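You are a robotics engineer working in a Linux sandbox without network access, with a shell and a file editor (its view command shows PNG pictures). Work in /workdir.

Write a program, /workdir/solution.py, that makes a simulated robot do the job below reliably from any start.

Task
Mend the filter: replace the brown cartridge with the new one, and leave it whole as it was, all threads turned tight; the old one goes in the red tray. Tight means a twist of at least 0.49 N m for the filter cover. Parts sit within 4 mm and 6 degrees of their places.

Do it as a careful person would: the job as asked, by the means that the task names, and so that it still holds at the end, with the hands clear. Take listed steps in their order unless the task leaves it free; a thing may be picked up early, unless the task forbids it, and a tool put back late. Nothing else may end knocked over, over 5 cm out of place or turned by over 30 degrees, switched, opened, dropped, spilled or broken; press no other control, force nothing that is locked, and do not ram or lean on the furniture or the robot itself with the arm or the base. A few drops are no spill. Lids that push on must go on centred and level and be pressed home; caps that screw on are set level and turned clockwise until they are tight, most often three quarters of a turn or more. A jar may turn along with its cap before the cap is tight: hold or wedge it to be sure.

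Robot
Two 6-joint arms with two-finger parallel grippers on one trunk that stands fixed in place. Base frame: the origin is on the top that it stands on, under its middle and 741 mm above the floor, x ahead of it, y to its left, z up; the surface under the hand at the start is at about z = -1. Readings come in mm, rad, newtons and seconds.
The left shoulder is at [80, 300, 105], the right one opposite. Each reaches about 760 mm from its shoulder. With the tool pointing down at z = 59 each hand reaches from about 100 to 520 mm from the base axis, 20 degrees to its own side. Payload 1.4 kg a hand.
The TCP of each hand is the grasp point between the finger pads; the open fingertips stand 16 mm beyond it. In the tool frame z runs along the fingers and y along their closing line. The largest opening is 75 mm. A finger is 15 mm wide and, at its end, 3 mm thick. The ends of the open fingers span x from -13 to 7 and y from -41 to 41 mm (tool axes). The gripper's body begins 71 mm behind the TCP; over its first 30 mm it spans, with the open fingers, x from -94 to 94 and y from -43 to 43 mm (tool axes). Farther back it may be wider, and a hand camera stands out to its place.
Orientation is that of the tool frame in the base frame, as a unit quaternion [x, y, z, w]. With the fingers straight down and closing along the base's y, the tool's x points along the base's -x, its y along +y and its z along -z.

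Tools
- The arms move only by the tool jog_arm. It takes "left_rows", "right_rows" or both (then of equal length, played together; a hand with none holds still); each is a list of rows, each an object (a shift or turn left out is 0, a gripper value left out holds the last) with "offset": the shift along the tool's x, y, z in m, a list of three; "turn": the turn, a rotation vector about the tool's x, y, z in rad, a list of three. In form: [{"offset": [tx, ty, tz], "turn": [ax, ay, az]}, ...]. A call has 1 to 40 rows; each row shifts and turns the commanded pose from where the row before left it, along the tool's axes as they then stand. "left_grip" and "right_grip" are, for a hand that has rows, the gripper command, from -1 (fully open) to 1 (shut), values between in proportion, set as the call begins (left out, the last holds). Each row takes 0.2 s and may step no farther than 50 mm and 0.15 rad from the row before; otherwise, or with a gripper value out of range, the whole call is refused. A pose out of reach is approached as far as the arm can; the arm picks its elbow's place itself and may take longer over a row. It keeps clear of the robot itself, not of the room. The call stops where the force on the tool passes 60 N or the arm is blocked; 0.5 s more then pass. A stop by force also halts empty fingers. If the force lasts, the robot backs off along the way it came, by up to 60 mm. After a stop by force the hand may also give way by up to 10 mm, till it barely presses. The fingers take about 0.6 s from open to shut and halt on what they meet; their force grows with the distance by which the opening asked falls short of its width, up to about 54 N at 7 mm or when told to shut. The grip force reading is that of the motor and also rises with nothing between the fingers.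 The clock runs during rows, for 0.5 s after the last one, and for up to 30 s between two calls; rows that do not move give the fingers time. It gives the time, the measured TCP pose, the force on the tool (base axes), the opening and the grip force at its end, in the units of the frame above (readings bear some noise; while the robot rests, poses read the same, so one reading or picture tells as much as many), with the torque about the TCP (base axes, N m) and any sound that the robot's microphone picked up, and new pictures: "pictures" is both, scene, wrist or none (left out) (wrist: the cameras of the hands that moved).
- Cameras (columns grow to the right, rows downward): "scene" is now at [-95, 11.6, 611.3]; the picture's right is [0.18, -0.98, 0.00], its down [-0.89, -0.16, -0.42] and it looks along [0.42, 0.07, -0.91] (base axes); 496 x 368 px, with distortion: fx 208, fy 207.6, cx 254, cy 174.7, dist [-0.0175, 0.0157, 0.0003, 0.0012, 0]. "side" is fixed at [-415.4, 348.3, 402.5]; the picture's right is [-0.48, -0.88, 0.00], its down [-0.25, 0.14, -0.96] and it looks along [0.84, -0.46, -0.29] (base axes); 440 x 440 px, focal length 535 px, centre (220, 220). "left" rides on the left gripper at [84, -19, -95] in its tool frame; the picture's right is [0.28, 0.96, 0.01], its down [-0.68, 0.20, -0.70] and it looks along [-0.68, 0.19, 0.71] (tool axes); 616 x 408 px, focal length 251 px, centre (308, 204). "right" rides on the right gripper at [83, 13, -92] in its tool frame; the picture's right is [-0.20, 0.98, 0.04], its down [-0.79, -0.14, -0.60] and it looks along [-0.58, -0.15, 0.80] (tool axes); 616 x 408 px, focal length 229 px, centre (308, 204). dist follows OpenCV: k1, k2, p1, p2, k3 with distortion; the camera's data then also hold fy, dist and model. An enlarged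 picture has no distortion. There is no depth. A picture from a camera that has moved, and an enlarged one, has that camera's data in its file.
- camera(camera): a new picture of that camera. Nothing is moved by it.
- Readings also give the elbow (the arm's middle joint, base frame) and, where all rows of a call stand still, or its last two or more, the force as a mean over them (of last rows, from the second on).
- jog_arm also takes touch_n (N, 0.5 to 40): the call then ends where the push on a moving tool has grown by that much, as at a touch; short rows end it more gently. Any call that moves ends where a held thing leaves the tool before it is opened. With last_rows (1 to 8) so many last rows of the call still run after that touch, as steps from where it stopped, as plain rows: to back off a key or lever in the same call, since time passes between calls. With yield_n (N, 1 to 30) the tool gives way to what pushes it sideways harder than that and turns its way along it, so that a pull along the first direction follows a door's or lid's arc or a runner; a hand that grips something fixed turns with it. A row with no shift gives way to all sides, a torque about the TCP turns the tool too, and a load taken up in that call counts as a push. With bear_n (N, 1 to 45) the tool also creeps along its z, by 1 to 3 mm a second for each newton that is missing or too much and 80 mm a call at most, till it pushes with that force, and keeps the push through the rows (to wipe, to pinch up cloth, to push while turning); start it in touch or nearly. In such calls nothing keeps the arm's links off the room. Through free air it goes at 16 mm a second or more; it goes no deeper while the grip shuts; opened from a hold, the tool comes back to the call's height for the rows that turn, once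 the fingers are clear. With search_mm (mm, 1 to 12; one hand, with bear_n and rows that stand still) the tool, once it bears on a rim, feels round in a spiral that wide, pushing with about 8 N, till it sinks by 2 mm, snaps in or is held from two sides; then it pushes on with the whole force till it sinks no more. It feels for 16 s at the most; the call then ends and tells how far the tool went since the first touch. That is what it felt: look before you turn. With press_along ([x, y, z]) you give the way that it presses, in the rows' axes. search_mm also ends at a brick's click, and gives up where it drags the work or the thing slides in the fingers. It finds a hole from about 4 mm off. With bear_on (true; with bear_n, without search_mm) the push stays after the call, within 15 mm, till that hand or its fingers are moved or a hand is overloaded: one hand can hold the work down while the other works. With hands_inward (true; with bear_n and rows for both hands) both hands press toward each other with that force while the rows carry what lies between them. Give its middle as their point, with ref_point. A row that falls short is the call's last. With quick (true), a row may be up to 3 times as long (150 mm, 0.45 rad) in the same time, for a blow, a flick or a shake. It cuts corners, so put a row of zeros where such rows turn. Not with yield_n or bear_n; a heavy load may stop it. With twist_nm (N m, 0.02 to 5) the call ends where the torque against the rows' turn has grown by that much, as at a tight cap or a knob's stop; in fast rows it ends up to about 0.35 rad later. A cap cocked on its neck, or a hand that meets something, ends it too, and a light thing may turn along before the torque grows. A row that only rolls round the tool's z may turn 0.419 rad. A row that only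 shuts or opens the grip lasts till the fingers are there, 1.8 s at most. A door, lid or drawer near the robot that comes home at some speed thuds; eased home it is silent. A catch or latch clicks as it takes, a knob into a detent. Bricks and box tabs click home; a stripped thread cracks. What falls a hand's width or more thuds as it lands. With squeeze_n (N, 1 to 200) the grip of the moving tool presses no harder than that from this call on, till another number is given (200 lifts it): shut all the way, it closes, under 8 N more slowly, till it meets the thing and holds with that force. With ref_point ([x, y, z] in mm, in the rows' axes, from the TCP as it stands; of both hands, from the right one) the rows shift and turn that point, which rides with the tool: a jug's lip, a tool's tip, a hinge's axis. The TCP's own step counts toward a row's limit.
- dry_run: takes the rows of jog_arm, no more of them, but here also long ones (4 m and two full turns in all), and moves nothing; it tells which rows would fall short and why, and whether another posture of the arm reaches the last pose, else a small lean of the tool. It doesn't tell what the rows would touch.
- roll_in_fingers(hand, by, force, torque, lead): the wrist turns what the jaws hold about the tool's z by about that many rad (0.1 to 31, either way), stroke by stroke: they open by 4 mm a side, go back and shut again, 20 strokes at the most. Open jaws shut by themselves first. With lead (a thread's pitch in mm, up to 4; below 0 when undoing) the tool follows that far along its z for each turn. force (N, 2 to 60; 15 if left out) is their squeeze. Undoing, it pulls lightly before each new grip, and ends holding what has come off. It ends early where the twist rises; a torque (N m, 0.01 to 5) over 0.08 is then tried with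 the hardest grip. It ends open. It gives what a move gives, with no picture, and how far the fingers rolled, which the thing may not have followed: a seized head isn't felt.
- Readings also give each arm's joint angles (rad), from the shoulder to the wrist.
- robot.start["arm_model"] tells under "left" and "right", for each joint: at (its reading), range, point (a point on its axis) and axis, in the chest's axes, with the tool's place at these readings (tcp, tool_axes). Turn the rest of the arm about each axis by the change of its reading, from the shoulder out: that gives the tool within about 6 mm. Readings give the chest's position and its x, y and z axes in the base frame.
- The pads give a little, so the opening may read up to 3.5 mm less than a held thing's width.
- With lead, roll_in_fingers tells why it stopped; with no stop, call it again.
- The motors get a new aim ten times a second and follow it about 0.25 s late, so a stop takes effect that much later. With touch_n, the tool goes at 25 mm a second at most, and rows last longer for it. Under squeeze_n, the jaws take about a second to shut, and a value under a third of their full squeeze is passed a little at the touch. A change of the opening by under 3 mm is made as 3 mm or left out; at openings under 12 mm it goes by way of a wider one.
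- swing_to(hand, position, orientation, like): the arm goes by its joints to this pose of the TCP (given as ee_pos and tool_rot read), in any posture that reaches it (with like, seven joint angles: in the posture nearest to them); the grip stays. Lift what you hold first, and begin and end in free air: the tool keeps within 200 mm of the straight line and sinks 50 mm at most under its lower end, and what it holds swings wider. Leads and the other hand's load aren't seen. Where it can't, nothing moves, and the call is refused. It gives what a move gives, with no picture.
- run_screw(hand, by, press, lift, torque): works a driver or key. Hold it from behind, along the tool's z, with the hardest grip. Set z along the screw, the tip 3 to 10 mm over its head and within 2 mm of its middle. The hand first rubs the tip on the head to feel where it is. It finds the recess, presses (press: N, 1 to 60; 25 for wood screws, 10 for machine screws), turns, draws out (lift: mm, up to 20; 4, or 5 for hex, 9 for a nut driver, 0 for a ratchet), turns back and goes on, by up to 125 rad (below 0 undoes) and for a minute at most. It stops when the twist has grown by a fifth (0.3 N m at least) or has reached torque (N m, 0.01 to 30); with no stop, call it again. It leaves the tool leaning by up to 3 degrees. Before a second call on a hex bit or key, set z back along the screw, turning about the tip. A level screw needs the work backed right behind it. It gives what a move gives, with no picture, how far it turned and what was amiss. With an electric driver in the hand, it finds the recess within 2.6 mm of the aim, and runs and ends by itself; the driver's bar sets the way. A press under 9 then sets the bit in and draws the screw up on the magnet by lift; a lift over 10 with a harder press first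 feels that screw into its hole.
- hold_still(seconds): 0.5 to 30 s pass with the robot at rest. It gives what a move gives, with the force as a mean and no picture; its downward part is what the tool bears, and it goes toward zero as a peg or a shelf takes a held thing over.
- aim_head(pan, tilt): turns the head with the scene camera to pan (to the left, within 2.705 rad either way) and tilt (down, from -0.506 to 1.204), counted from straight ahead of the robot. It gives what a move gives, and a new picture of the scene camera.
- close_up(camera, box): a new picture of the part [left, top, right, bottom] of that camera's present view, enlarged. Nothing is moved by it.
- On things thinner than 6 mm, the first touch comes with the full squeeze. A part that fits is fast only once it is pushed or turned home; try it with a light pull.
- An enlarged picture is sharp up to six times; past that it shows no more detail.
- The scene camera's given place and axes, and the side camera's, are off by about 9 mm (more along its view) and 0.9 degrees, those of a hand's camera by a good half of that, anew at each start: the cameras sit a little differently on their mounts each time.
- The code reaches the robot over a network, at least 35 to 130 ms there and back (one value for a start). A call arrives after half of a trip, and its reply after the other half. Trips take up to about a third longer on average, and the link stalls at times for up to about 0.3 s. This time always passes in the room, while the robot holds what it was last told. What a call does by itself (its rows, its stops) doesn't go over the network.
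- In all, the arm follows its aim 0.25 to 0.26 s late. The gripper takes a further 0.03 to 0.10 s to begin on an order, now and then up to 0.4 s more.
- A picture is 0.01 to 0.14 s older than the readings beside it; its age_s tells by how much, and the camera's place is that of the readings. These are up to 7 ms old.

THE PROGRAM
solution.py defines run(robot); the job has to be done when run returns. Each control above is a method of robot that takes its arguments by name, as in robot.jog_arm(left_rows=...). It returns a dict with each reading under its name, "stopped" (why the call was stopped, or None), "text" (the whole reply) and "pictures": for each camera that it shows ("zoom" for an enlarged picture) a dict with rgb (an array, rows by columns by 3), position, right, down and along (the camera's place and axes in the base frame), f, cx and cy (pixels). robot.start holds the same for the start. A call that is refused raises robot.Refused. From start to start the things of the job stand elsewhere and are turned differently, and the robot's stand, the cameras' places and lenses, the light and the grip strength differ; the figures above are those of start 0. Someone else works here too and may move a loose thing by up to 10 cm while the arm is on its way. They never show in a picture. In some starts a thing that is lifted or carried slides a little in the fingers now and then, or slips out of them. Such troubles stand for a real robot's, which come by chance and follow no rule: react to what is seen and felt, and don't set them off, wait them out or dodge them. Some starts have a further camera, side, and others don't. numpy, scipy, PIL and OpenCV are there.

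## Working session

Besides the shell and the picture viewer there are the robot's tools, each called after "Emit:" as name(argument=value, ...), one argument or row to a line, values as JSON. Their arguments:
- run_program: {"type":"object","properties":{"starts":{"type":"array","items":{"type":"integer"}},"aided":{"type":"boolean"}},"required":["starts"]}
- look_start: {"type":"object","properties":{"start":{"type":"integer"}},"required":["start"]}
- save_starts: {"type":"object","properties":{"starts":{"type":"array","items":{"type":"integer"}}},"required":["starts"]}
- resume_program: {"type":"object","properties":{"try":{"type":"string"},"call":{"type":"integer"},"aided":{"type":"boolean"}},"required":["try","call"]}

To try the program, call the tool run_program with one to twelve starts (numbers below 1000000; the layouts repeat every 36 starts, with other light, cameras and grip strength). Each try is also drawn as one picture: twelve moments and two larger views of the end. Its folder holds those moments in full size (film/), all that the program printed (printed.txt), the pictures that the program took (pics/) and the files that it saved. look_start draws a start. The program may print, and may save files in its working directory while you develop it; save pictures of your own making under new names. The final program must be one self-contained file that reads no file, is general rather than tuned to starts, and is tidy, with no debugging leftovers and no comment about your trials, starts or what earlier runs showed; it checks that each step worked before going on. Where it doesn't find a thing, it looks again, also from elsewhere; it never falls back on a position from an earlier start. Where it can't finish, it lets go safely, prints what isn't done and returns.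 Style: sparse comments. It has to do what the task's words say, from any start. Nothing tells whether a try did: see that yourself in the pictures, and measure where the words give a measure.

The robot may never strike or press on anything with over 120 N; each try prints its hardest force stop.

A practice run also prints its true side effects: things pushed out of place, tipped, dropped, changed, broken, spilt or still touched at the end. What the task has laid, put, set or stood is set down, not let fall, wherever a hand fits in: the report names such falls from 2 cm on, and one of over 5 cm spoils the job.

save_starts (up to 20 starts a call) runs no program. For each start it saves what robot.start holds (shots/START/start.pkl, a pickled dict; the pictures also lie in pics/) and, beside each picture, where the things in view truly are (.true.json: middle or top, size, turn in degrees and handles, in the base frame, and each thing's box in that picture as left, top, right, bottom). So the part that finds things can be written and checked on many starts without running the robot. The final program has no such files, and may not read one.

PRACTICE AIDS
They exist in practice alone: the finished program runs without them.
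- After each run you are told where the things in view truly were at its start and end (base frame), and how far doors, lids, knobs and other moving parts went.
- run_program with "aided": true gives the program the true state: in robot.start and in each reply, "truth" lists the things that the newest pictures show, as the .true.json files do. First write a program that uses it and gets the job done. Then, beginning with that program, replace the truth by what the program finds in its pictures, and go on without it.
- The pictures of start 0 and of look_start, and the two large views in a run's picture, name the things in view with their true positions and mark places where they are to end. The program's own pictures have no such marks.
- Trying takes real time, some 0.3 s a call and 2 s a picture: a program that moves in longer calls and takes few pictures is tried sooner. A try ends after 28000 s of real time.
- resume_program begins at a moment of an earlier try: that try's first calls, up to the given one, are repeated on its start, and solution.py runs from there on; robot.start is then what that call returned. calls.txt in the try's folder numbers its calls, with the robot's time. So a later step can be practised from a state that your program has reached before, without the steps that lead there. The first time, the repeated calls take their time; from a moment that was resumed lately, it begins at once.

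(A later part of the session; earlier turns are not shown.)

```bash
cd /workdir && cat src/a_geometry.py src/d_survey.py tools/hooks.py tools/build.py tmp/inj.py
```

```text
"""Replaces the cartridge of the water filter."""
import contextlib
import itertools

import cv2
import numpy as np
from scipy.sparse.csgraph import dijkstra
from scipy.spatial import ConvexHull
from scipy.spatial.transform import Rotation

UP = np.array([0.0, 0.0, 1.0])
DEG = np.pi / 180


# ---------------------------------------------------------------- geometry (mm, rad)

def norm(a):
    return np.linalg.norm(a, axis=-1)


def dot(a, b):
    return np.sum(a * b, axis=-1)


def unit(a):
    return a / (norm(a)[..., None] + 1e-12)


def rot(vector):
    return Rotation.from_rotvec(np.reshape(vector, (-1, 3))).as_matrix().reshape(np.shape(vector) + (3,))


def rotvec(R):
    return Rotation.from_matrix(np.array(R)).as_rotvec()


def about(axis, angle):
    return rot(np.multiply.outer(angle, axis))


def apply(R, vector):
    return (R @ vector[..., None])[..., 0]


def angle_about(axis, a, b):
    return np.arctan2(dot(axis, np.cross(a, b)), dot(a, b) - dot(axis, a) * dot(axis, b))


def bearing(vector):
    return np.arctan2(vector[..., 1], vector[..., 0])


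def wrap(angle, period=2 * np.pi):
    return (angle + period / 2) % period - period / 2


def aim(azimuth, lean):
    """Tool axes with the fingers leaning from straight down toward azimuth, closing level."""
    return about(UP, azimuth) @ about([0, -1, 0], lean) @ np.diag([-1.0, 1.0, -1.0])


def grid(*axes):
    return np.stack(np.meshgrid(*axes, indexing="ij"), axis=-1).reshape(-1, len(axes)).astype(float)


class Pose:
    """A rigid placement, or an array of them."""

    def __init__(self, p=(0, 0, 0), R=np.eye(3)):
        shape = np.broadcast_shapes(np.shape(p)[:-1], np.shape(R)[:-2])
        self.p, self.R = np.zeros(shape + (3,)) + p, np.zeros(shape + (3, 3)) + R

    def __matmul__(self, other):
        return Pose(self.p + apply(self.R, other.p), self.R @ other.R)

    def __call__(self, points):
        return points @ self.R.swapaxes(-1, -2) + (self.p if np.ndim(points) == 1 else self.p[..., None, :])

    def __getitem__(self, k):
        return Pose(self.p[k], self.R[k])

    def __len__(self):
        return len(self.p)

    @property
    def axis(self):
        return self.R[..., 2]

    @property
    def yaw(self):
        return bearing(self.R[..., 0])

    @property
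    def tilt(self):
        return np.arccos(np.clip(self.R[..., 2, 2], -1, 1))

    def inverse(self):
        back = self.R.swapaxes(-1, -2)
        return Pose(-apply(back, self.p), back)

    def shifted(self, d):
        return Pose(self.p + d, self.R)

    def raised(self, height):
        return self.shifted(np.multiply.outer(height, UP))

    def turned(self, vector, centre):
        R = rot(vector)
        return Pose(centre + apply(R, self.p - centre), R @ self.R)

    def step_to(self, other, pivot=(0, 0, 0)):
        return np.r_[other(pivot) - self(pivot), rotvec(other.R @ self.R.T)]


class Chain:
    """Kinematics of one arm: a vertical joint, three parallel ones and two that cross at the wrist."""

    def __init__(self, start, hand):
        model = start["arm_model"][hand]
        chest = Pose(start["chest position"], np.transpose(start["chest axes"]))
        real = norm(model["axis"]) > 0.5
        self.home = np.array(model["at"])[real]
        self.low, self.high = np.array(model["range"])[real].T
        self.points = chest(np.array(model["point"])[real])
        self.axes = unit(np.array(model["axis"])[real]) @ chest.R.T
        self.tool = chest @ Pose(model["tcp"], rot(rotvec(np.transpose(model["tool_axes"]))))
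        self.points[4:] = self.points[5] + self.axes[5] * dot(self.axes[5], self.points[4] - self.points[5])

    def links(self, q):
        turns = (Pose().turned(np.multiply.outer(q[..., j] - self.home[j], self.axes[j]), self.points[j]) for j in range(6))
        return list(itertools.accumulate(turns, Pose.__matmul__))

    def forward(self, q):
        return self.links(q)[-1] @ self.tool

    def inverse(self, pose):
        (foot, shoulder, elbow, pitch, wrist, _), (upright, side, _, _, across, roll) = self.points, self.axes
        move = pose @ self.tool.inverse()
        swing = angle_about(upright, wrist - foot, move(wrist) - foot)
        move = Pose().turned(np.multiply.outer(-swing, upright), foot) @ move
        bend = angle_about(side, roll, move.R @ roll)
        rest = about(side, -bend) @ move.R
        wave = angle_about(across, roll, rest @ roll)
        twist = angle_about(roll, across, about(across, -wave) @ rest @ across)
        reach = move(wrist) - about(side, bend) @ (wrist - pitch) - shoulder
        upper, fore = elbow - shoulder, pitch - elbow
        cos = (dot(reach, reach) - upper @ upper - fore @ fore) / (2 * norm(upper) * norm(fore))
        fold = np.arccos(np.clip(cos, -1, 1)) - angle_about(side, upper, fore)
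        lift = angle_about(side, upper + about(side, fold) @ fore, reach)
        fold = np.where(np.abs(cos) < 0.995, fold, -np.pi)
        return self.home + np.stack([swing, lift, fold, wrap(bend - lift - fold + 1.5) - 1.5, wave, twist], axis=-1)

    def margin(self, q):
        return np.minimum(q - self.low, self.high - q).min(axis=-1)


# ---------------------------------------------------------------- calibration

class Survey:
    """A Kalman filter for the place of the filter and the errors of the joint readings and camera mounts."""

    BASE = slice(0, 4)
    JOINTS = {"left": slice(4, 10), "right": slice(10, 16)}
    MOUNT = {"left": slice(16, 22), "right": slice(22, 28), "scene": slice(28, 34)}

    def __init__(self, start):
        self.chains = {hand: Chain(start, hand) for hand in self.JOINTS}
        self.mounts = {hand: tool_reading(start, hand).inverse() @ camera_pose(start["pictures"][hand]) for hand in self.JOINTS}
        joints, mount = np.array([0.8, 0.8, 0.7, 1.6, 1.3, 2.3]) * DEG, [5, 5, 5] + [0.5 * DEG] * 3
        self.scale = np.r_[50, 50, 8, 0.2, joints, joints, mount, mount, 8, 8, 14, [0.8 * DEG] * 3]
        self.state, self.spread = np.zeros(34), np.diag(self.scale ** 2)

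    def offsets(self, hand):
        return self.state[self.JOINTS[hand]]

    def base(self, state):
        return Pose(state[:3], about(UP, state[3]))

    def tool(self, view, state):
        chain = self.chains[view.name]
        motors = chain.inverse(view.told @ self.mounts[view.name].inverse())
        return chain.forward(motors - view.play + state[self.JOINTS[view.name]])

    def camera(self, view, state):
        error = state[self.MOUNT[view.name]]
        told = self.tool(view, state) @ self.mounts[view.name] if view.name in self.mounts else view.told
        return told @ Pose(error[:3], rot(error[3:]))

    def drift(self, hand, travel):
        k = self.JOINTS[hand]
        self.spread[k, k] += np.eye(6) * min(travel, 1.0) * (0.1 * DEG) ** 2

    def linearised(self, view, place, seen, pivot, state):
        def miss(x):
            return seen.step_to(view.pose @ self.camera(view, x).inverse() @ place(x), pivot)

        now = miss(state)
        return now, np.column_stack([(miss(state + step) - now) / step.sum() for step in np.diag(self.scale / 100)])

    def doubt(self, view, place, pivot):
        slopes = self.linearised(view, place, place(self.state), pivot, self.state)[1]
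        spread = np.sqrt(np.diag(slopes @ self.spread @ slopes.T))
        return np.array([spread[:2].max(), spread[2], spread[3:5].max(), spread[5]]) + [2, 2, 0.01, 0.01]

    def update(self, view, place, fit, pivot, play=np.zeros(6)):
        """Learns from a fit of something whose pose is place(state), give or take its play."""
        noise = np.diag(np.square(np.r_[0.5, 0.5, 0.5, 0.004, 0.004, 0.004] + play))
        weight = np.linalg.solve(np.eye(6) + fit.information @ noise, fit.information)
        prior, state = np.linalg.inv(self.spread), self.state
        for _ in range(2):
            miss, slopes = self.linearised(view, place, fit.pose, pivot, state)
            self.spread = np.linalg.inv(prior + slopes.T @ weight @ slopes)
            state = state - self.spread @ (slopes.T @ weight @ miss + prior @ (state - self.state))
        self.state, before = state, view.pose
        view.pose = self.camera(view, state)
        return view.pose @ before.inverse() @ fit.pose




# ---- development hooks
import pickle, time, traceback, base64, zlib
np.set_printoptions(precision=1, suppress=True, linewidth=220)
NAMES = {'cover': 'filter cover', 'guide plug': 'yellow guide plug', 'old cartridge': 'brown cartridge', 'new cartridge': 'cartridge', 'red tray': 'red tray', 'leaflet': 'leaflet'}
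class Dev: T = {}; n = 0; npic = 0; depth = 0; t = 0; job = None; log = None; cases = []; snaps = {}; moves = []; resume = None; resumes = []; exp = None; rel = {}
def v(x, k=1): return '[' + ' '.join(f'{a:.{k}f}' for a in np.ravel(x)) + ']'
def log(*a): print(f'{Dev.n:4d} {Dev.t:4.0f} ' + ' ' * Dev.depth, *a, file=Dev.log, flush=True)
def true(name):
    t = Dev.T.get(NAMES.get(name))
    return f"T{v(t['centre'], 0)} y{t['yaw']:.0f} t{t['tilt']}" if t else ''
def flat(o):
    d = {}
    for k, x in vars(o).items():
        if isinstance(x, Pose) and k in ('pose', 'grip', 'origin'): d[k] = ('Pose', x.p.copy(), x.R.copy())
        elif isinstance(x, Thing) and k == 'load': d[k] = ('Thing', x.name)
        elif k in ('corners', 'planes', 'middle', 'radius', 'extent', 'rest', 'scale', 'foot'): pass
        elif isinstance(x, (np.ndarray, float, int, bool, np.bool_)) or k == 'greys': d[k] = ('', pickle.loads(pickle.dumps(x)))
    return d
def members(job):
    w = job.world
    return {'job': job, 'world': w, 'survey': w.survey, **{a.hand: a for a in w.arms}, **{t.name: t for t in w.things}}
def restore(job, snap):
    M = members(job)
    for name, d in snap.items():
        for k, (kind, *x) in d.items():
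            x = Pose(*x) if kind == 'Pose' else M[x[0]] if kind else x[0]
            if name in M and (not isinstance(x, np.ndarray) or np.shape(getattr(M[name], k, x)) == x.shape): setattr(M[name], k, x)
class Proxy:
    def __init__(s, robot):
        s.robot = robot; s.start = robot.start; s.Refused = robot.Refused; s.rec = []; s.note(robot.start)
    def note(s, r):
        Dev.t = r.get('time_s', Dev.t)
        held = {NAMES[a.load.name]: a for a in Dev.job.world.arms if a.load} if Dev.job else {}
        for t in r.get('truth', []):
            o = Dev.T.get(t['name'])
            if o and 'centre' in t and norm(np.subtract(t['centre'], o['centre'])) > 4 and t['name'] not in held:
                log('!! MOVED', t['name'], v(o['centre'], 0), '->', v(t['centre'], 0), 'tilt', t['tilt'])
            Dev.T[t['name']] = t
    def __getattr__(s, name):
        def f(**kw):
            if Dev.job: Dev.snaps[Dev.n] = {k: flat(o) for k, o in members(Dev.job).items()}
            try: r = getattr(s.robot, name)(**kw)
            except s.Refused as e:
                log('REFUSED', name, e); raise
            Dev.n += 1; s.note(r)
            for p in r.get('pictures', {}).values(): p['index'] = Dev.npic; Dev.npic += 1
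            s.rec.append((name, {k: len(x) if k.endswith('_rows') else x for k, x in kw.items()}, {**r, 'pictures': {c: {k: x for k, x in p.items() if k != 'rgb'} for c, p in r.get('pictures', {}).items()}}))
            extra = [l for l in r['text'].split('\n') if l and not l.startswith(('left_', 'right_', 'chest', 'head pan', 'time_s', 'left joints', 'right joints', 'stops so far')) and 'times; it has' not in l]
            if extra and name not in ('camera', 'close_up', 'dry_run'): log('TEXT', extra)
            return r
        return f
def hook(cls, name, before=None, after=None):
    f = getattr(cls, name, None)
    if f is None: return
    static = isinstance(cls.__dict__.get(name), staticmethod)
    def g(*a, **k):
        if before: log(name, before(*a, **k)); Dev.depth += 1
        t = time.process_time()
        try: r = f(*a, **k)
        finally: Dev.depth -= bool(before)
        if after:
            x = after(r, *a, **k)
            if x is not None: log(name + '>', x, f'({time.process_time() - t:.0f}s cpu)' if time.process_time() - t > 3 and not before else '')
        return r
    setattr(cls, name, staticmethod(g) if static else g)
def nm(*a, **k): return ' '.join(x.name if isinstance(x, Thing) else x.hand if isinstance(x, Arm) else '' for x in a).strip()
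def a_follow(r, arm, way, *a, **k):
    goal = arm.chain.forward(np.atleast_2d(way)[-1]); d = goal.step_to(arm.pose)
    Dev.moves.append(dict(n=Dev.n, hand=arm.hand, cmd=arm.chain.inverse(arm.command), meas=arm.chain.inverse(tool_reading(arm.link.readings, arm.hand)), drag=arm.drag.copy(), miss=arm.joints - np.atleast_2d(way)[-1],
                          free=(a[1] if len(a) > 1 else k.get('free', True)), load=arm.load.name if arm.load else None, truth=Dev.T.get(NAMES[arm.load.name]) if arm.load else None, force=arm.reading('ft_force'), torque=arm.reading('torque')))
    s = f"{arm.hand[0]}{v(arm.pose.p, 0)} az{bearing(arm.pose.axis) / DEG:.0f} ln{180 - arm.pose.tilt / DEG:.0f} e{v(d[:3])}{norm(d[3:]) / DEG:.1f} F{v(arm.reading('ft_force'), 0)} Tz{arm.reading('torque')[2]} w{arm.width:.0f}"
    if arm.load: s += f" B{v((arm.pose @ arm.grip)(arm.load.middle), 0)} {true(arm.load.name)}"
    return s
def a_match(r, w, thing, view, guess, doubt, *a, **k):
    f = Dev.fit
    Dev.cases[-1].update(thing=thing.name, ok=r is not None, truth=Dev.T.get(NAMES.get(thing.name)), held=w.holder(thing) is not None)
    if f.length == 0: return None
    d = guess.step_to(f.pose, thing.middle)
    return f"{thing.name} {view.name if isinstance(view, View) else '+'.join(x.name for x in view)} {'ok' if r else 'NO'} q{f.quality:.2f} L{f.length:.0f} d{v(d[:3])}{v(d[3:] / DEG)} at{v(f.pose(thing.middle))} y{f.pose.yaw / DEG:.0f} t{f.pose.tilt / DEG:.1f} {true(thing.name)}"
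def solid(s): return ('Lathe', s.profile, s.paint, s.bore) if isinstance(s, Lathe) else ('Hull', s.corners, s.paint, s.radius)
def group(g): return [([solid(s) for s in solids], (at.p, at.R)) for solids, at in g]
def a_fit(r, f, views, solids, guess, doubt, pivot, others=()):
    Dev.fit = f
    Dev.cases.append(dict(n=Dev.n, views=[dict(name=x.name, picture=x.meta, grey=x.grey, pose=(x.pose.p, x.pose.R), fingers=group(x.fingers), masks=x.masks) for x in views], solids=group([(solids, guess)]), doubt=doubt, pivot=pivot,
                          others=group(others), pose=(f.pose.p, f.pose.R), quality=f.quality, length=f.length, thing=None))
def a_view(r, x, name, picture, *a): x.meta = {k: y for k, y in picture.items() if k != 'rgb'}; x.masks = []
def a_stock(r, job):
    sv = job.world.survey
    return f"base{v(sv.state[:3])} L{v(sv.offsets('left') / DEG)} R{v(sv.offsets('right') / DEG)} {true('cover')}"
hook(View, '__init__', after=a_view); hook(View, 'mask', after=lambda r, x, balls: x.masks.append(balls.astype(np.float32)))
hook(Fit, '__init__', after=a_fit); hook(Arm, 'follow', after=a_follow); hook(World, 'match', after=a_match)
hook(World, 'register_whole', after=lambda r, w, x: f'{x.name} {r} q{Dev.fit.quality:.2f} L{Dev.fit.length}')
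hook(World, 'route', after=lambda r, w, arm, goal: (lambda g: f"{len(r)} legs, least gap {g:.0f}" if g < 15 else None)(min(w.gaps(arm, np.linspace(a, b, 20), loaded=arm.load is not None).min() for a, b in itertools.pairwise([arm.joints, *r]))))
hook(Arm, 'fingers', after=lambda r, arm, w, *a, **k: f"{arm.hand[0]} {w:.0f} -> {arm.width} force {arm.reading('grip_force')} at{v(arm.pose.p)}")
hook(Job, 'turn', after=lambda r, j, arm, angle, *a, **k: f"{angle / DEG:.0f} -> {r / DEG:.1f} {true('cover')}")
hook(Job, 'take_stock', before=nm, after=a_stock)
for _n in 'calibrate grasp take put line_up carry unscrew screw_down withdraw review rock_out give_up'.split(): hook(Job, _n, before=nm)
for _n in 'comes_up descend touch_down engage snug'.split(): hook(Job, _n, before=nm, after=lambda r, *a, **k: r)
hook(World, 'find', after=lambda r, w, t, *a, **k: None if r else f'{t.name} NOT FOUND {a[:1]} {true(t.name)}')
Trouble.__init__ = lambda s, *a: log('TROUBLE', *a)
def a_job(r, job, robot):
    Dev.job = job
    if Dev.resume:
        restore(job, Dev.resume[1]); job.world.link.readings.update(robot.robot.start)
        for arm in job.world.arms: arm.in_step = False
        job.world.photo('scene')
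hook(Job, '__init__', after=a_job)
_run = run
def run(robot):
    Dev.log = Dev.log or open('log.txt', 'w'); p = Proxy(robot)
    if Dev.resumes: Dev.resume = min(Dev.resumes, key=lambda r: norm(np.r_[robot.start['left_ee_pos'], robot.start['right_ee_pos'], robot.start['time_s']] - r[3]))
    if Dev.resume:
        p.start = Dev.resume[0]; Dev.n = Dev.resume[2]
        for pic in p.start['pictures'].values(): pic['rgb'] = np.full(pic['shape'], 128, np.uint8)
    try:
        if Dev.exp: Dev.exp(Job(p))
        else: _run(p)
    except Exception:
        log(traceback.format_exc()); print('CRASH', traceback.format_exc().splitlines()[-1])
    finally:
        log('END', *[f'| {n} {true(n)}' for n in NAMES])
        start = {**p.start, 'pictures': {c: {**{k: x for k, x in q.items() if k != 'rgb'}, 'shape': np.shape(q['rgb'])} for c, q in p.start['pictures'].items()}}
        pickle.dump(dict(start=start, calls=p.rec, cases=Dev.cases, snaps=Dev.snaps, moves=Dev.moves), open('rec.pkl', 'wb'))
# build.py [final] [exp.py] [RUN:CALL]   (exp.py defines exp(job); RUN:CALL embeds the state for resume_program)
import glob,sys,pickle,base64,zlib
s=''.join(open(f).read() for f in sorted(glob.glob('src/*.py')))
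if 'final' not in sys.argv: s+=open('tools/hooks.py').read()
for f in sys.argv[1:]:
    if f.endswith('.py'):
        t=open(f).read();s+=t+('\nDev.exp = exp\n' if 'def exp(' in t else '')
    if ':' in f:
        run,n=f.split(':');r=pickle.load(open(f'runs/{run}/rec.pkl','rb'))
        last=r['calls'][int(n)-1-min(r['snaps'])+(1 if min(r['snaps']) else 0)][2]
        s+=f"\nDev.resumes.append(pickle.loads(zlib.decompress(base64.b64decode({base64.b64encode(zlib.compress(pickle.dumps((r['start'],r['snaps'][int(n)],int(n),list(last['left_ee_pos'])+list(last['right_ee_pos'])+[last['time_s']]))))!r}))))\n"
open('solution.py','w').write(s);compile(s,'solution.py','exec');print(len(s.splitlines()),'lines')

_put = Job.put
def put(job, arm, place):
    w = job.world; k = int(abs(w.link.robot.start['left_ee_pos'][0] * 10 + w.link.robot.start['right_ee_pos'][2] * 10))
    target = [w.new, w.old, w.cover, w.plug, w.new, w.old][k % 6]
    if arm.load is target and not getattr(Dev, 'done', 0):
        Dev.done = 1; part = arm.load; rng = np.random.default_rng(k)
        goal = job.best_goal(arm, part, arm.grip, job.aside, job.goal_points(arm, part, job.aside))[1]
        w.travel(arm, arm.chain.inverse(goal.raised(45) @ arm.grip.inverse()))
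        tool = goal.raised(35) @ arm.grip.inverse()
        if part is not w.plug: tool = tool.turned(rng.choice([-1, 1]) * 38 * DEG * unit(np.cross(tool.R[:, 1], UP) + 0.3 * rng.normal() * tool.R[:, 1]), goal.raised(35)(part.middle))
        log('INJECT', part.name)
        arm.move(tool); arm.fingers(75); arm.load = None; arm.move(arm.pose.raised(60)); arm.load = part; arm.fingers(0)
        raise Trouble('INJECTED drop of the ' + part.name)
    return _put(job, arm, place)
Job.put = put
```

```bash
cd /workdir && cat tools/lg.sh tools/tr.sh; ls runs | tail -30; for r in 024_start108 024_start120; do echo == $r; tools/tr.sh $r 9 1 6 | cut -c1-200; done
```

```text
#!/bin/bash
# lg.sh run from to [width] : log lines by call number
awk -v a=$2 -v b=$3 '$1+0>=a && $1+0<=b' runs/$1/log.txt | sed -E 's/ +/ /g; s/\[ /[/g; s/ \]/]/g' | cut -c1-${4:-230}
#!/bin/bash
grep -B${2:-5} -A${4:-0} -m${3:-1} TROUBLE runs/$1/log.txt | sed -E 's/ +/ /g; s/\[ /[/g; s/ \]/]/g' | cut -c1-200
017_start55
018_start53
019_start53
020_start51
021_start53
022_start55
023_start47
023_start73
023_start74
023_start76
023_start77
023_start79
023_start80
023_start82
023_start83
023_start88
023_start89
023_start90
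024_start108
024_start110
024_start111
024_start112
024_start113
024_start114
024_start117
024_start120
024_start121
024_start123
024_start127
024_start83
== 024_start108
 187 374 follow> l[307 -23 197] az-47 ln50 e[1.2 1.2 0.1]0.3 F[-1 4 -0] Tz-0.1 w16 
 187 374 turn> 45 -> 45.3 T[305 -26 120] y133 t0 
 187 374 comes_up left
 188 375 follow> l[305 -20 207] az-47 ln49 e[-2.4 3.3 -8.0]1.8 F[-2 6 -7] Tz-0.07 w16 B[306 -23 129] T[302 -21 130] y133 t2 
 188 375 comes_up> True 
 189 377 follow> l[305 -20 226] az-47 ln48 e[-2.5 3.2 -7.6]2.2 F[-2 5 -7] Tz0.05 w16 B[306 -23 148] T[301 -21 148] y133 t2 
 190 379 !! MOVED yellow guide plug [305 -25 147] -> [301 40 146] tilt 36
 190 379 !! MOVED brown cartridge [305 -25 81] -> [303 4 88] tilt 31
 190 379 TEXT ['stopped in row 6 (left hand): the held thing left the tool; the commanded pose is now the measured one']
 190 379 TROUBLE the cover slipped out of the left hand
 190 379 withdraw left
 193 385 follow> l[301 297 300] az-1 ln55 e[0.9 -3.5 -0.2]0.6 F[1 -3 3] Tz0.08 w0 
 193 385 withdraw right
 194 386 review 
 196 386 match> leaflet scene ok q0.94 L1302 d[0.6 -1.5 -0.4][-0.2 0.2 -0.5] at[547.1 -44.4 131.2] y25 t0.4 T[542 -39 132] y-64 t0 
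 198 386 match> red tray scene ok q0.95 L636 d[1.8 0.7 -0.4][-0.1 -0.1 -0.4] at[220.6 203.6 14.9] y17 t0.4 T[215 205 16] y-73 t0 
== 024_start120
 185 372 fingers> l 0 -> 15.4 force 53.8 at[331.2 -28.6 191.1] 
 186 374 follow> l[327 -28 192] az-49 ln50 e[0.4 2.0 0.3]0.2 F[3 -1 0] Tz-0.11 w15 
 186 374 turn> 45 -> 45.1 T[324 -33 117] y131 t0 
 186 374 comes_up left
 187 376 follow> l[329 -30 215] az-49 ln51 e[1.6 -1.6 5.1]1.1 F[-2 5 -6] Tz-0.03 w15 B[334 -37 137] T[326 -35 141] y131 t1 
 187 376 comes_up> True 
 188 378 !! MOVED yellow guide plug [324 -34 144] -> [370 -56 145] tilt 26
 188 378 !! MOVED brown cartridge [324 -34 78] -> [345 -44 83] tilt 22
 188 378 TEXT ['stopped in row 6 (left hand): the held thing left the tool; the commanded pose is now the measured one']
 188 378 TROUBLE the cover slipped out of the left hand
 188 378 withdraw left
 191 384 follow> l[298 298 299] az-1 ln55 e[-1.7 -1.7 -0.9]0.6 F[1 -3 4] Tz0.05 w0 
 191 384 withdraw right
 192 385 review 
 194 385 match> leaflet scene ok q0.98 L1316 d[1.0 1.7 -0.2][0.0 0.0 0.4] at[562.4 -133.9 126.5] y-10 t0.1 T[556 -132 128] y-99 t0 
 196 385 match> red tray scene ok q0.94 L628 d[-1.4 -0.5 -0.5][0.0 -0.2 0.4] at[233.6 178.7 10.4] y31 t0.2 T[227 180 13] y-59 t0 
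```

```bash
cd /workdir && grep -n "TROUBLE\|MOVED\|INJECT\|TEXT" runs/024_start117/log.txt | cut -c1-200 | head -70
```

```text
86:  70  128    TROUBLE the cover is not where it was
98:  82  142    TROUBLE the cover is not where it was
146: 124  213    TROUBLE the cover is not where it was
277: 235  413   TEXT ['stopped in row 5 (right hand): the held thing left the tool; the commanded pose is now the measured one']
278: 235  413   TROUBLE the cover slipped out of the right hand
331: 282  472    !! MOVED filter cover [147 -1 80] -> [149 -6 77] tilt 0
490: 413  608    TROUBLE the old cartridge does not go down into its place
564: 485  674    TROUBLE the old cartridge does not go down into its place
628: 542  734    TROUBLE the old cartridge does not go down into its place
641: 556  745    TROUBLE the left hand cannot bring the old cartridge to its place
652: 569  748    TROUBLE the left hand cannot bring the old cartridge to its place
663: 582  751    TROUBLE the left hand cannot bring the old cartridge to its place
667: 583  753    TROUBLE the left hand cannot bring the old cartridge to its place
675: 591  764   TEXT ["left hand out of reach, approached as far as the arm can: row 1 (row 1: the arm would meet the robot's body; short by 13.0 mm and 0.035 rad)"]
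677: 595  767   !! MOVED brown cartridge [184 314 85] -> [231 312 24] tilt 90
```

```bash
cd /workdir && tools/lg.sh 024_start117 1 130 190 | grep -v "follow>" | head -110
```

```text
 7 8 register_whole> scene True q0.83 L1452.0 
 7 8 match> filter scene ok q0.84 L656 d[0.1 -0.1 0.2][-0.0 -0.0 0.1] at[367.8 -104.6 19.7] y94 t0.0 
 7 8 match> cover scene ok q0.78 L710 d[-0.3 0.1 -0.2][-0.1 -0.4 4.4] at[367.5 -104.3 108.7] y87 t0.4 T[369 -95 107] y-86 t0 
 9 8 match> leaflet scene ok q0.95 L1264 d[-0.6 2.6 -0.6][-0.1 -0.0 -0.6] at[546.9 -69.9 129.8] y4 t0.1 T[550 -60 129] y-85 t0 
 11 8 match> red tray scene ok q0.99 L660 d[0.6 0.3 -0.7][-0.2 0.1 -2.0] at[288.1 177.8 13.7] y18 t0.2 T[289 185 14] y-71 t0 
 13 8 match> new cartridge scene ok q0.87 L460 d[-2.2 1.7 -0.3][0.0 -0.1 0.0] at[375.3 -225.8 59.1] y0 t0.1 T[380 -217 59] y-157 t0 
 17 26 match> leaflet scene ok q1.00 L1306 d[-0.7 2.5 -0.5][-0.1 -0.1 -0.7] at[546.8 -70.0 129.9] y4 t0.1 T[550 -60 129] y-85 t0 
 19 26 match> red tray scene ok q0.99 L658 d[0.6 0.3 -0.7][-0.2 0.1 -2.0] at[288.1 177.8 13.7] y18 t0.2 T[289 185 14] y-71 t0 
 21 26 match> new cartridge scene ok q0.88 L464 d[-2.2 1.7 -0.3][0.0 -0.1 0.0] at[375.3 -225.8 59.1] y0 t0.1 T[380 -217 59] y-157 t0 
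 21 26 calibrate left
 24 39 register_whole> left True q0.86 L1088.0 
 24 39 match> filter left ok q0.90 L612 d[-0.0 0.1 0.2][-0.1 0.0 -0.1] at[367.9 -100.0 20.1] y94 t0.1 
 24 39 match> cover left ok q0.79 L350 d[0.3 -0.1 -0.2][-0.0 -0.1 -0.0] at[368.2 -99.8 109.2] y87 t0.1 T[369 -95 107] y-86 t0 
 26 42 register_whole> left True q0.79 L1124.0 
 26 42 match> filter left ok q0.80 L562 d[0.9 -0.4 1.2][-0.4 0.1 0.5] at[369.2 -100.5 20.6] y94 t0.4 
 26 42 match> cover left ok q0.84 L368 d[0.4 0.3 0.3][-0.3 0.1 0.0] at[368.8 -101.2 107.9] y87 t0.3 T[369 -95 107] y-86 t0 
 28 46 register_whole> left True q0.79 L1044.0 
 28 46 match> filter left ok q0.87 L506 d[-0.5 0.5 -0.7][0.1 -0.2 -0.3] at[367.8 -101.2 16.8] y93 t0.2 
 28 46 match> cover left ok q0.80 L352 d[-0.1 -0.4 -0.9][-0.1 0.1 0.0] at[367.9 -101.8 106.0] y87 t0.1 T[369 -95 107] y-86 t0 
 29 51 calibrate right
 32 55 register_whole> right True q0.79 L1374.0 
 32 55 match> filter right ok q0.82 L580 d[-0.6 0.1 0.6][-0.1 0.2 0.2] at[371.0 -98.5 18.5] y94 t0.2 
 32 55 match> cover right ok q0.89 L608 d[1.6 0.2 -0.1][0.1 0.7 3.6] at[373.3 -98.3 107.0] y90 t0.7 T[369 -95 107] y-86 t0 
 34 58 register_whole> right True q0.80 L1312.0 
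 34 58 match> filter right ok q0.88 L524 d[-1.6 0.4 1.0][-0.2 0.1 0.2] at[372.8 -96.4 19.4] y95 t0.3 
 34 58 match> cover right ok q0.89 L616 d[-0.1 0.7 0.0][0.1 -0.2 2.1] at[375.5 -95.0 107.7] y93 t0.2 T[369 -95 107] y-86 t0 
 36 62 register_whole> right True q0.78 L1176.0 
 36 62 match> filter right ok q0.87 L632 d[0.2 0.5 -0.3][0.5 0.4 -0.2] at[376.5 -95.0 17.5] y94 t0.6 
 36 62 match> cover right ok q0.86 L374 d[0.9 -0.2 -0.3][0.1 0.2 -0.0] at[377.3 -95.8 106.2] y93 t0.2 T[369 -95 107] y-86 t0 
 38 66 match> filter scene ok q0.84 L660 d[0.0 0.0 -0.1][-0.0 0.0 -0.2] at[376.5 -95.6 17.1] y94 t0.0 
 38 66 match> cover scene ok q0.81 L738 d[-0.2 0.1 0.4][-0.1 -0.3 1.4] at[376.3 -95.5 106.6] y94 t0.4 T[369 -95 107] y-86 t0 
 38 66 take_stock> base[376.4 -95.6 -4.8] L[-0.9 0.8 -0.1 -0.1 -0.4 -1.0] R[0.2 0.0 -0.0 -1.3 1.0 -1.8] T[369 -95 107] y-86 t0 
 38 66 unscrew 
 38 66 grasp left cover
 39 68 fingers> l 48 -> 47.9 force 0.1 at[298.3 306.1 301.7] 
 41 72 match> cover left ok q0.56 L230 d[2.3 -1.0 0.4][-0.4 -0.3 1.7] at[378.8 -96.6 107.0] y96 t0.5 T[369 -95 107] y-86 t0 
 44 77 fingers> l 0 -> 15.6 force 53.1 at[374.2 -87.5 182.3] 
 45 80 turn> 38 -> 38.1 T[369 -95 108] y-48 t0 
 45 80 comes_up left
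 47 83 comes_up> False 
 48 85 turn> 39 -> 38.9 T[369 -95 108] y-8 t0 
 51 88 fingers> l 48 -> 47.5 force 0.0 at[367.3 -92.1 185.9] 
 53 95 grasp right cover
 54 96 fingers> r 48 -> 47.9 force 0.1 at[297.6 -300.9 303.3] 
 56 100 match> cover right ok q0.96 L394 d[1.3 -3.6 -0.3][0.0 0.2 -1.1] at[377.5 -99.2 107.5] y172 t0.2 T[369 -95 108] y-8 t0 
 59 105 fingers> r 0 -> 15.6 force 52.6 at[368.9 -94.4 185.2] 
 60 108 turn> 44 -> 43.8 T[369 -95 109] y35 t0 
 60 108 comes_up right
 62 110 comes_up> False 
 63 114 turn> 44 -> 43.9 T[369 -95 109] y79 t0 
 66 117 fingers> r 48 -> 47.5 force 0.1 at[374.1 -100.9 184.9] 
 68 123 grasp left cover
 70 128 match> cover left NO q0.46 L164 d[0.3 -0.5 -1.6][-0.2 -0.3 0.3] at[376.6 -95.7 106.5] y-100 t0.3 T[369 -95 109] y79 t0 
 70 128 TROUBLE the cover is not where it was
 70 128 withdraw left
 72 135 withdraw right
 73 136 review 
 75 136 match> leaflet scene ok q1.00 L1306 d[-0.6 3.1 -0.0][-0.1 0.1 0.8] at[557.1 -58.4 128.0] y5 t0.2 T[550 -60 129] y-85 t0 
 77 136 match> red tray scene ok q0.97 L646 d[-4.5 -1.1 -0.7][-0.0 -0.1 1.0] at[294.5 185.2 11.2] y19 t0.2 T[289 185 14] y-71 t0 
 79 136 match> new cartridge scene ok q0.87 L460 d[2.0 0.1 -0.1][0.0 0.0 0.0] at[388.2 -217.2 57.2] y0 t0.1 T[380 -217 59] y-157 t0 
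 80 136 unscrew 
 80 136 grasp left cover
 82 142 match> cover left NO q0.48 L160 d[-0.9 -0.6 -1.5][-0.1 0.1 0.8] at[375.5 -95.8 106.6] y-100 t0.2 T[369 -95 109] y79 t0 
 82 142 TROUBLE the cover is not where it was
 82 142 withdraw left
 84 149 withdraw right
 85 150 review 
 87 150 match> leaflet scene ok q1.00 L1304 d[-0.0 0.0 -0.1][-0.0 0.1 -0.0] at[557.1 -58.4 127.9] y5 t0.3 T[550 -60 129] y-85 t0 
 89 150 match> red tray scene ok q0.96 L644 d[0.2 0.2 -0.5][-0.0 -0.1 -0.0] at[294.7 185.4 10.7] y19 t0.2 T[289 185 14] y-71 t0 
 91 150 match> new cartridge scene ok q0.88 L464 d[-0.0 -0.1 -0.0][-0.0 -0.0 -0.0] at[388.1 -217.4 57.2] y0 t0.1 T[380 -217 59] y-157 t0 
 92 150 unscrew 
 92 150 grasp right cover
 93 153 fingers> r 75 -> 74.5 force 0.0 at[299.8 -300.4 299.9] 
 95 156 match> cover right ok q0.90 L280 d[0.8 -1.2 0.1][0.1 -0.0 -0.2] at[377.1 -96.4 108.2] y-101 t0.1 T[369 -95 109] y79 t0 
 98 161 fingers> r 0 -> 59.7 force 52.6 at[369.5 -93.3 186.1] 
 99 164 turn> 46 -> 45.3 T[369 -95 110] y124 t0 
 99 164 comes_up right
 101 167 comes_up> False 
 102 170 turn> 46 -> 46.3 T[369 -95 110] y171 t0 
 105 173 fingers> r 75 -> 74.5 force 0.0 at[374.0 -98.9 186.1] 
 107 179 grasp right cover
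 108 181 fingers> r 48 -> 47.5 force 0.1 at[299.2 -304.7 299.0] 
 110 184 match> cover right ok q0.92 L378 d[0.5 -0.1 -0.3][0.1 0.1 -0.4] at[376.9 -95.3 108.7] y-9 t0.2 T[369 -95 110] y171 t0 
 113 189 fingers> r 0 -> 15.6 force 53.0 at[370.8 -94.2 187.5] 
 114 192 turn> 45 -> 44.7 T[369 -95 111] y-145 t0 
 114 192 comes_up right
 116 195 comes_up> False 
 117 198 turn> 45 -> 45.4 T[369 -95 111] y-100 t0 
 120 201 fingers> r 48 -> 47.5 force 0.2 at[374.1 -97.1 187.1] 
 122 207 grasp left cover
 124 213 match> cover left NO q0.46 L160 d[-0.1 -0.2 -1.0][-0.2 -0.1 0.0] at[376.4 -95.4 108.7] y81 t0.3 T[369 -95 111] y-100 t0 
 124 213 TROUBLE the cover is not where it was
 124 213 withdraw left
 126 220 withdraw right
 127 221 review 
 129 221 match> leaflet scene ok q1.00 L1302 d[0.1 0.1 -0.1][-0.0 0.1 -0.0] at[557.3 -58.3 127.7] y5 t0.3 T[550 -60 129] y-85 t0 
```

```bash
cd /workdir && tools/lg.sh 024_start117 228 236 190; tools/lg.sh 024_start117 350 415 200
```

```text
 228 402 follow> r[368 -93 207] az-9 ln55 e[-0.8 0.8 -0.3]0.3 F[-1 1 3] Tz-0.05 w74 
 229 403 follow> r[369 -92 191] az-9 ln55 e[0.5 1.9 -1.8]0.2 F[1 5 4] Tz-0.08 w74 
 230 404 follow> r[368 -95 191] az-9 ln55 e[-1.4 -1.2 -1.8]0.3 F[3 4 3] Tz-0.07 w74 
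 231 405 follow> r[369 -95 192] az-9 ln55 e[-0.3 -1.4 -0.3]0.1 F[-3 -3 -4] Tz-0.01 w74 
 232 407 fingers> r 0 -> 59.7 force 53.2 at[368.6 -93.4 191.9] 
 233 410 follow> r[370 -98 193] az38 ln55 e[0.6 1.6 0.4]0.7 F[-1 0 -0] Tz-0.07 w60 
 233 410 turn> 45 -> 46.0 T[369 -96 118] y126 t0 
 233 410 comes_up right
 234 412 follow> r[372 -98 213] az38 ln56 e[1.5 -0.1 2.7]0.8 F[-4 -1 -6] Tz-0.07 w60 B[379 -95 137] T[371 -96 139] y126 t1 
 234 412 comes_up> True 
 235 413 TEXT ['stopped in row 5 (right hand): the held thing left the tool; the commanded pose is now the measured one']
 235 413 TROUBLE the cover slipped out of the right hand
 235 413 withdraw left
 236 415 withdraw right
 350 548 match> filter left ok q0.79 L232 d[0.2 0.3 -0.3][-0.0 0.0 -0.1] at[376.7 -94.3 16.2] y95 t0.0 
 350 548 match> red tray left NO q0.94 L88 d[0.7 0.6 0.6][0.1 -0.2 0.1] at[295.9 187.0 9.6] y19 t0.6 T[289 185 14] y-71 t0 
 351 548 match> red tray scene ok q0.91 L506 d[-0.5 -0.2 -0.0][0.0 -0.0 0.1] at[294.6 186.2 9.0] y19 t0.5 T[289 185 14] y-71 t0 
 352 550 follow> l[293 188 138] az-15 ln41 e[-1.9 1.9 -4.6]1.2 F[-4 1 -6] Tz0.1 w53 B[292 188 98] T[288 187 68] y-60 t0 
 353 551 follow> l[295 186 139] az-15 ln42 e[-0.7 0.1 -3.0]0.5 F[1 2 -6] Tz0.03 w53 B[294 186 100] T[290 185 69] y-61 t0 
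 354 552 follow> l[295 186 141] az-15 ln42 e[-0.1 0.3 -1.6]0.3 F[1 2 -6] Tz-0.01 w53 B[294 187 101] T[290 185 71] y-61 t1 
 355 553 follow> l[295 186 142] az-15 ln42 e[0.1 0.2 -0.0]0.1 F[1 0 -6] Tz0.02 w53 B[295 186 103] T[291 185 73] y-61 t1 
 356 553 match> filter left ok q0.78 L230 d[0.1 0.1 0.3][0.0 -0.0 -0.1] at[376.6 -94.5 16.8] y95 t0.0 
 356 553 match> old cartridge left ok q0.78 L136 d[-0.5 -0.1 -0.0][-0.1 -0.2 0.0] at[294.4 186.3 102.8] y120 t0.3 T[291 185 73] y-61 t1 
 357 553 match> filter left ok q0.80 L236 d[0.0 0.1 0.1][0.0 -0.0 -0.1] at[376.5 -94.5 16.6] y95 t0.0 
 357 553 match> red tray left NO q0.98 L106 d[-0.7 0.9 1.6][0.1 -0.2 0.3] at[293.9 187.1 10.6] y19 t0.7 T[289 185 14] y-71 t0 
 358 553 match> red tray scene ok q0.93 L500 d[0.0 0.0 -0.1][-0.0 0.0 0.0] at[294.7 186.2 8.9] y19 t0.4 T[289 185 14] y-71 t0 
 358 553 descend left
 359 555 follow> l[298 185 131] az-15 ln43 e[1.6 -0.9 5.2]0.9 F[-2 -2 8] Tz0.13 w53 B[297 185 92] T[293 184 63] y-61 t0 
 360 556 follow> l[298 185 131] az-15 ln43 e[1.6 -0.9 5.1]0.9 F[-2 1 6] Tz-0.02 w53 B[297 185 91] T[293 184 63] y-61 t0 
 361 557 follow> l[298 185 131] az-15 ln43 e[2.0 -0.7 5.2]1.0 F[-4 -1 6] Tz0.04 w53 B[297 185 92] T[293 184 63] y-60 t0 
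 362 558 follow> l[298 185 131] az-15 ln43 e[2.0 -0.8 5.1]1.0 F[-2 0 6] Tz0.03 w53 B[297 185 91] T[293 184 63] y-60 t0 
 363 559 follow> l[298 185 131] az-15 ln43 e[2.0 -0.8 5.1]1.0 F[-2 -1 8] Tz0.07 w53 B[297 185 91] T[294 184 63] y-60 t0 
 364 560 follow> l[315 178 131] az-16 ln48 e[19.2 -7.9 21.4]6.2 F[-2 1 13] Tz-0.03 w53 B[318 177 91] T[304 181 66] y-61 t10 
 364 560 descend> False 
 365 563 follow> l[294 185 149] az-15 ln40 e[-2.0 -0.7 -3.2]1.7 F[-2 2 -7] Tz-0.01 w53 B[292 186 110] T[271 190 84] y-62 t18 
 365 563 line_up left
 366 563 match> filter left ok q0.87 L278 d[0.7 0.4 -1.0][0.2 0.1 -0.1] at[377.1 -94.2 15.5] y95 t0.3 
 366 563 match> old cartridge left ok q0.66 L104 d[-7.1 2.6 1.1][5.0 7.5 0.0] at[284.6 188.2 111.1] y120 t10.6 T[271 190 84] y-62 t18 
 367 563 match> filter left ok q0.85 L268 d[0.4 -0.0 -0.0][0.1 0.1 -0.1] at[376.9 -94.6 16.4] y95 t0.1 
 367 563 match> red tray left NO q0.98 L88 d[0.0 0.8 1.6][0.1 -0.4 0.4] at[294.7 187.0 10.5] y19 t0.8 T[289 185 14] y-71 t0 
 368 563 match> red tray scene ok q0.94 L506 d[0.1 -0.0 0.0][-0.0 0.0 -0.1] at[294.8 186.2 8.9] y19 t0.4 T[289 185 14] y-71 t0 
 369 567 follow> l[293 188 133] az-18 ln49 e[-4.8 1.4 -8.9]1.7 F[0 -3 2] Tz0.11 w53 B[289 188 94] T[280 188 66] y-62 t10 
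 370 568 follow> l[297 187 141] az-18 ln50 e[-1.2 0.5 -1.5]0.5 F[1 -2 -6] Tz0.09 w53 B[293 187 101] T[284 186 73] y-62 t9 
 371 569 follow> l[298 187 143] az-18 ln51 e[-0.4 0.6 0.8]0.3 F[2 1 -4] Tz-0.06 w53 B[295 187 104] T[286 186 75] y-62 t8 
 372 569 match> filter left NO q0.64 L54 d[0.2 -0.1 0.7][0.0 -0.0 -0.0] at[376.7 -94.7 17.2] y95 t0.0 
 372 569 match> old cartridge left NO q0.56 L88 d[-1.7 0.0 0.0][0.1 1.8 -0.0] at[292.9 186.6 103.7] y120 t1.7 T[286 186 75] y-62 t8 
 372 569 match> old cartridge left ok q0.80 L122 d[6.4 -2.2 -1.5][-3.2 -3.5 0.0] at[293.2 186.6 103.7] y119 t7.9 T[286 186 75] y-62 t8 
 373 569 match> filter left NO q0.62 L52 d[0.1 -0.2 0.7][0.0 -0.0 -0.0] at[376.6 -94.7 17.1] y95 t0.0 
 373 569 match> red tray left NO q1.00 L72 d[2.1 0.2 0.8][0.1 -0.6 -0.2] at[296.9 186.4 9.7] y19 t1.0 T[289 185 14] y-71 t0 
 374 569 match> red tray scene ok q0.93 L478 d[0.1 0.0 -0.0][0.1 -0.0 0.0] at[294.9 186.2 8.9] y19 t0.4 T[289 185 14] y-71 t0 
 375 572 follow> l[291 190 133] az-15 ln56 e[-3.3 2.9 -9.0]1.7 F[5 -0 0] Tz-0.07 w53 B[291 190 94] T[287 189 64] y-61 t2 
 376 573 follow> l[292 188 140] az-15 ln58 e[-1.6 1.1 -2.0]0.6 F[2 1 -6] Tz-0.06 w53 B[293 188 101] T[290 186 71] y-61 t1 
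 377 574 follow> l[293 188 141] az-15 ln58 e[-1.5 1.1 -1.8]0.6 F[-0 -0 -5] Tz0.06 w53 B[293 188 101] T[290 186 71] y-61 t1 
 378 575 follow> l[293 187 141] az-15 ln58 e[-1.0 0.3 -1.3]0.3 F[-2 0 -6] Tz0.1 w53 B[294 187 102] T[290 186 72] y-61 t1 
 379 575 match> old cartridge left ok q0.90 L124 d[0.4 0.3 -0.0][0.0 0.2 -0.0] at[294.3 186.9 101.6] y120 t0.5 T[290 185 72] y-61 t1 
 381 575 match> red tray scene ok q0.94 L452 d[0.0 -0.1 -0.0][-0.0 0.0 -0.0] at[294.9 186.2 8.9] y19 t0.4 T[289 185 14] y-71 t0 
 382 576 follow> l[293 186 144] az-15 ln58 e[-0.4 -0.1 1.9]0.1 F[2 1 -3] Tz-0.05 w53 B[295 186 105] T[291 185 75] y-61 t0 
 383 577 follow> l[292 188 138] az-15 ln58 e[-1.7 2.0 -3.9]0.8 F[2 1 -0] Tz-0.05 w53 B[293 189 99] T[289 187 70] y-61 t1 
 384 578 follow> l[292 187 142] az-15 ln58 e[-1.3 0.6 -0.8]0.4 F[1 1 -6] Tz0.03 w53 B[294 187 102] T[290 185 72] y-61 t0 
 385 579 follow> l[292 187 141] az-16 ln58 e[-1.1 0.7 -1.2]0.6 F[-3 -1 -6] Tz0.07 w53 B[294 187 102] T[290 185 72] y-61 t1 
 385 579 descend left
 386 581 follow> l[295 186 131] az-15 ln59 e[1.2 -0.2 5.2]0.7 F[1 -0 4] Tz-0.03 w53 B[297 186 92] T[294 184 63] y-61 t0 
 387 582 follow> l[295 186 131] az-15 ln59 e[1.7 -0.6 5.0]0.8 F[-1 3 3] Tz0.01 w53 B[297 185 91] T[294 184 63] y-61 t0 
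 388 583 follow> l[295 186 130] az-15 ln59 e[1.7 -0.8 4.0]0.7 F[-1 1 4] Tz0.04 w53 B[297 185 90] T[294 184 63] y-61 t0 
 389 584 follow> l[295 185 130] az-15 ln59 e[1.6 -1.0 4.2]0.8 F[-1 1 6] Tz0.05 w53 B[297 185 91] T[294 184 63] y-61 t0 
 390 585 follow> l[295 185 129] az-15 ln59 e[1.6 -1.2 3.0]0.4 F[-1 2 5] Tz0.04 w53 B[297 185 89] T[294 184 63] y-61 t0 
 391 586 follow> l[304 180 130] az-16 ln63 e[10.1 -6.4 20.8]5.1 F[-0 1 8] Tz0.0 w53 B[308 178 91] T[303 179 63] y-61 t1 
 391 586 descend> False 
 392 589 follow> l[290 187 145] az-16 ln56 e[-3.9 0.5 -7.1]2.2 F[-2 2 -7] Tz0.02 w53 B[290 187 106] T[280 189 77] y-62 t8 
 392 589 line_up left
 393 589 match> old cartridge left ok q0.83 L116 d[-2.9 1.1 0.2][1.8 4.5 0.0] at[287.0 188.5 105.9] y119 t7.0 T[280 189 77] y-62 t8 
 395 589 match> red tray scene ok q0.94 L462 d[0.0 0.0 -0.0][0.0 0.0 0.0] at[295.0 186.2 8.9] y19 t0.4 T[289 185 14] y-71 t0 
 396 591 follow> l[291 189 132] az-15 ln62 e[-2.6 2.4 -10.0]1.8 F[4 -0 2] Tz-0.06 w53 B[291 189 93] T[287 188 64] y-61 t3 
 397 592 follow> l[292 188 139] az-15 ln63 e[-0.8 1.2 -2.8]0.6 F[1 0 -5] Tz0.03 w53 B[294 188 100] T[290 186 71] y-61 t2 
 398 593 follow> l[292 186 140] az-16 ln63 e[-1.2 -0.2 -1.8]0.5 F[1 1 -6] Tz0.04 w53 B[294 186 101] T[289 186 71] y-61 t2 
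 399 594 follow> l[292 187 140] az-16 ln63 e[-0.9 0.0 -1.9]0.5 F[-0 -2 -6] Tz0.06 w53 B[294 186 101] T[289 185 71] y-62 t2 
 400 594 match> old cartridge left ok q0.80 L118 d[-0.6 -0.4 0.0][0.1 1.0 0.0] at[293.4 186.0 101.0] y120 t1.4 T[289 185 71] y-62 t2 
 402 594 match> red tray scene ok q0.93 L428 d[-0.0 -0.0 0.0][0.0 -0.0 0.0] at[294.9 186.2 8.9] y19 t0.4 T[289 185 14] y-71 t0 
 403 596 follow> l[291 188 135] az-16 ln63 e[-1.7 0.7 -7.6]1.5 F[3 -2 1] Tz-0.06 w53 B[292 187 95] T[289 186 66] y-62 t1 
 404 597 follow> l[294 189 144] az-15 ln64 e[0.4 1.7 1.9]0.4 F[1 -0 -6] Tz-0.06 w53 B[296 188 105] T[293 186 75] y-61 t0 
 405 598 follow> l[292 188 139] az-15 ln64 e[-1.1 1.3 -3.4]0.6 F[1 1 1] Tz0.08 w53 B[294 188 99] T[291 187 70] y-61 t1 
 406 599 follow> l[293 187 143] az-16 ln64 e[-0.3 -0.3 0.7]0.2 F[-0 3 -6] Tz0.04 w53 B[295 186 104] T[292 185 74] y-61 t0 
 406 599 descend left
 407 600 follow> l[294 186 131] az-16 ln65 e[1.2 -0.8 5.5]1.1 F[-0 -3 3] Tz0.09 w53 B[297 185 92] T[295 184 63] y-61 t1 
 408 601 follow> l[294 186 129] az-16 ln65 e[1.2 -0.8 3.3]0.7 F[-1 -2 3] Tz-0.04 w53 B[297 185 90] T[295 184 63] y-61 t1 
 409 602 follow> l[294 186 129] az-16 ln65 e[1.2 -0.8 3.3]0.7 F[-0 1 2] Tz-0.13 w53 B[297 185 90] T[295 184 63] y-61 t1 
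 410 603 follow> l[295 187 130] az-15 ln65 e[1.4 -0.2 4.0]0.9 F[-0 0 2] Tz-0.12 w53 B[297 186 90] T[295 184 63] y-61 t1 
 411 604 follow> l[294 186 129] az-15 ln65 e[1.2 -0.6 3.4]0.8 F[-0 1 4] Tz0.03 w53 B[297 185 90] T[295 184 63] y-61 t1 
 412 606 follow> l[302 182 128] az-16 ln68 e[8.6 -4.9 18.9]4.2 F[-3 -1 7] Tz0.1 w53 B[306 180 89] T[302 180 63] y-62 t0 
 412 606 descend> False 
 413 608 follow> l[289 189 142] az-15 ln62 e[-3.8 2.3 -10.3]2.5 F[-2 2 -7] Tz0.03 w53 B[290 189 103] T[281 191 74] y-61 t8 
 413 608 TROUBLE the old cartridge does not go down into its place
 413 608 withdraw left
 415 611 follow> l[287 191 145] az-15 ln60 e[-2.3 1.7 -4.1]1.4 F[-2 1 -7] Tz0.01 w53 B[287 191 106] T[277 193 77] y-62 t9 
 415 611 route> 1 legs, least gap 15 
```

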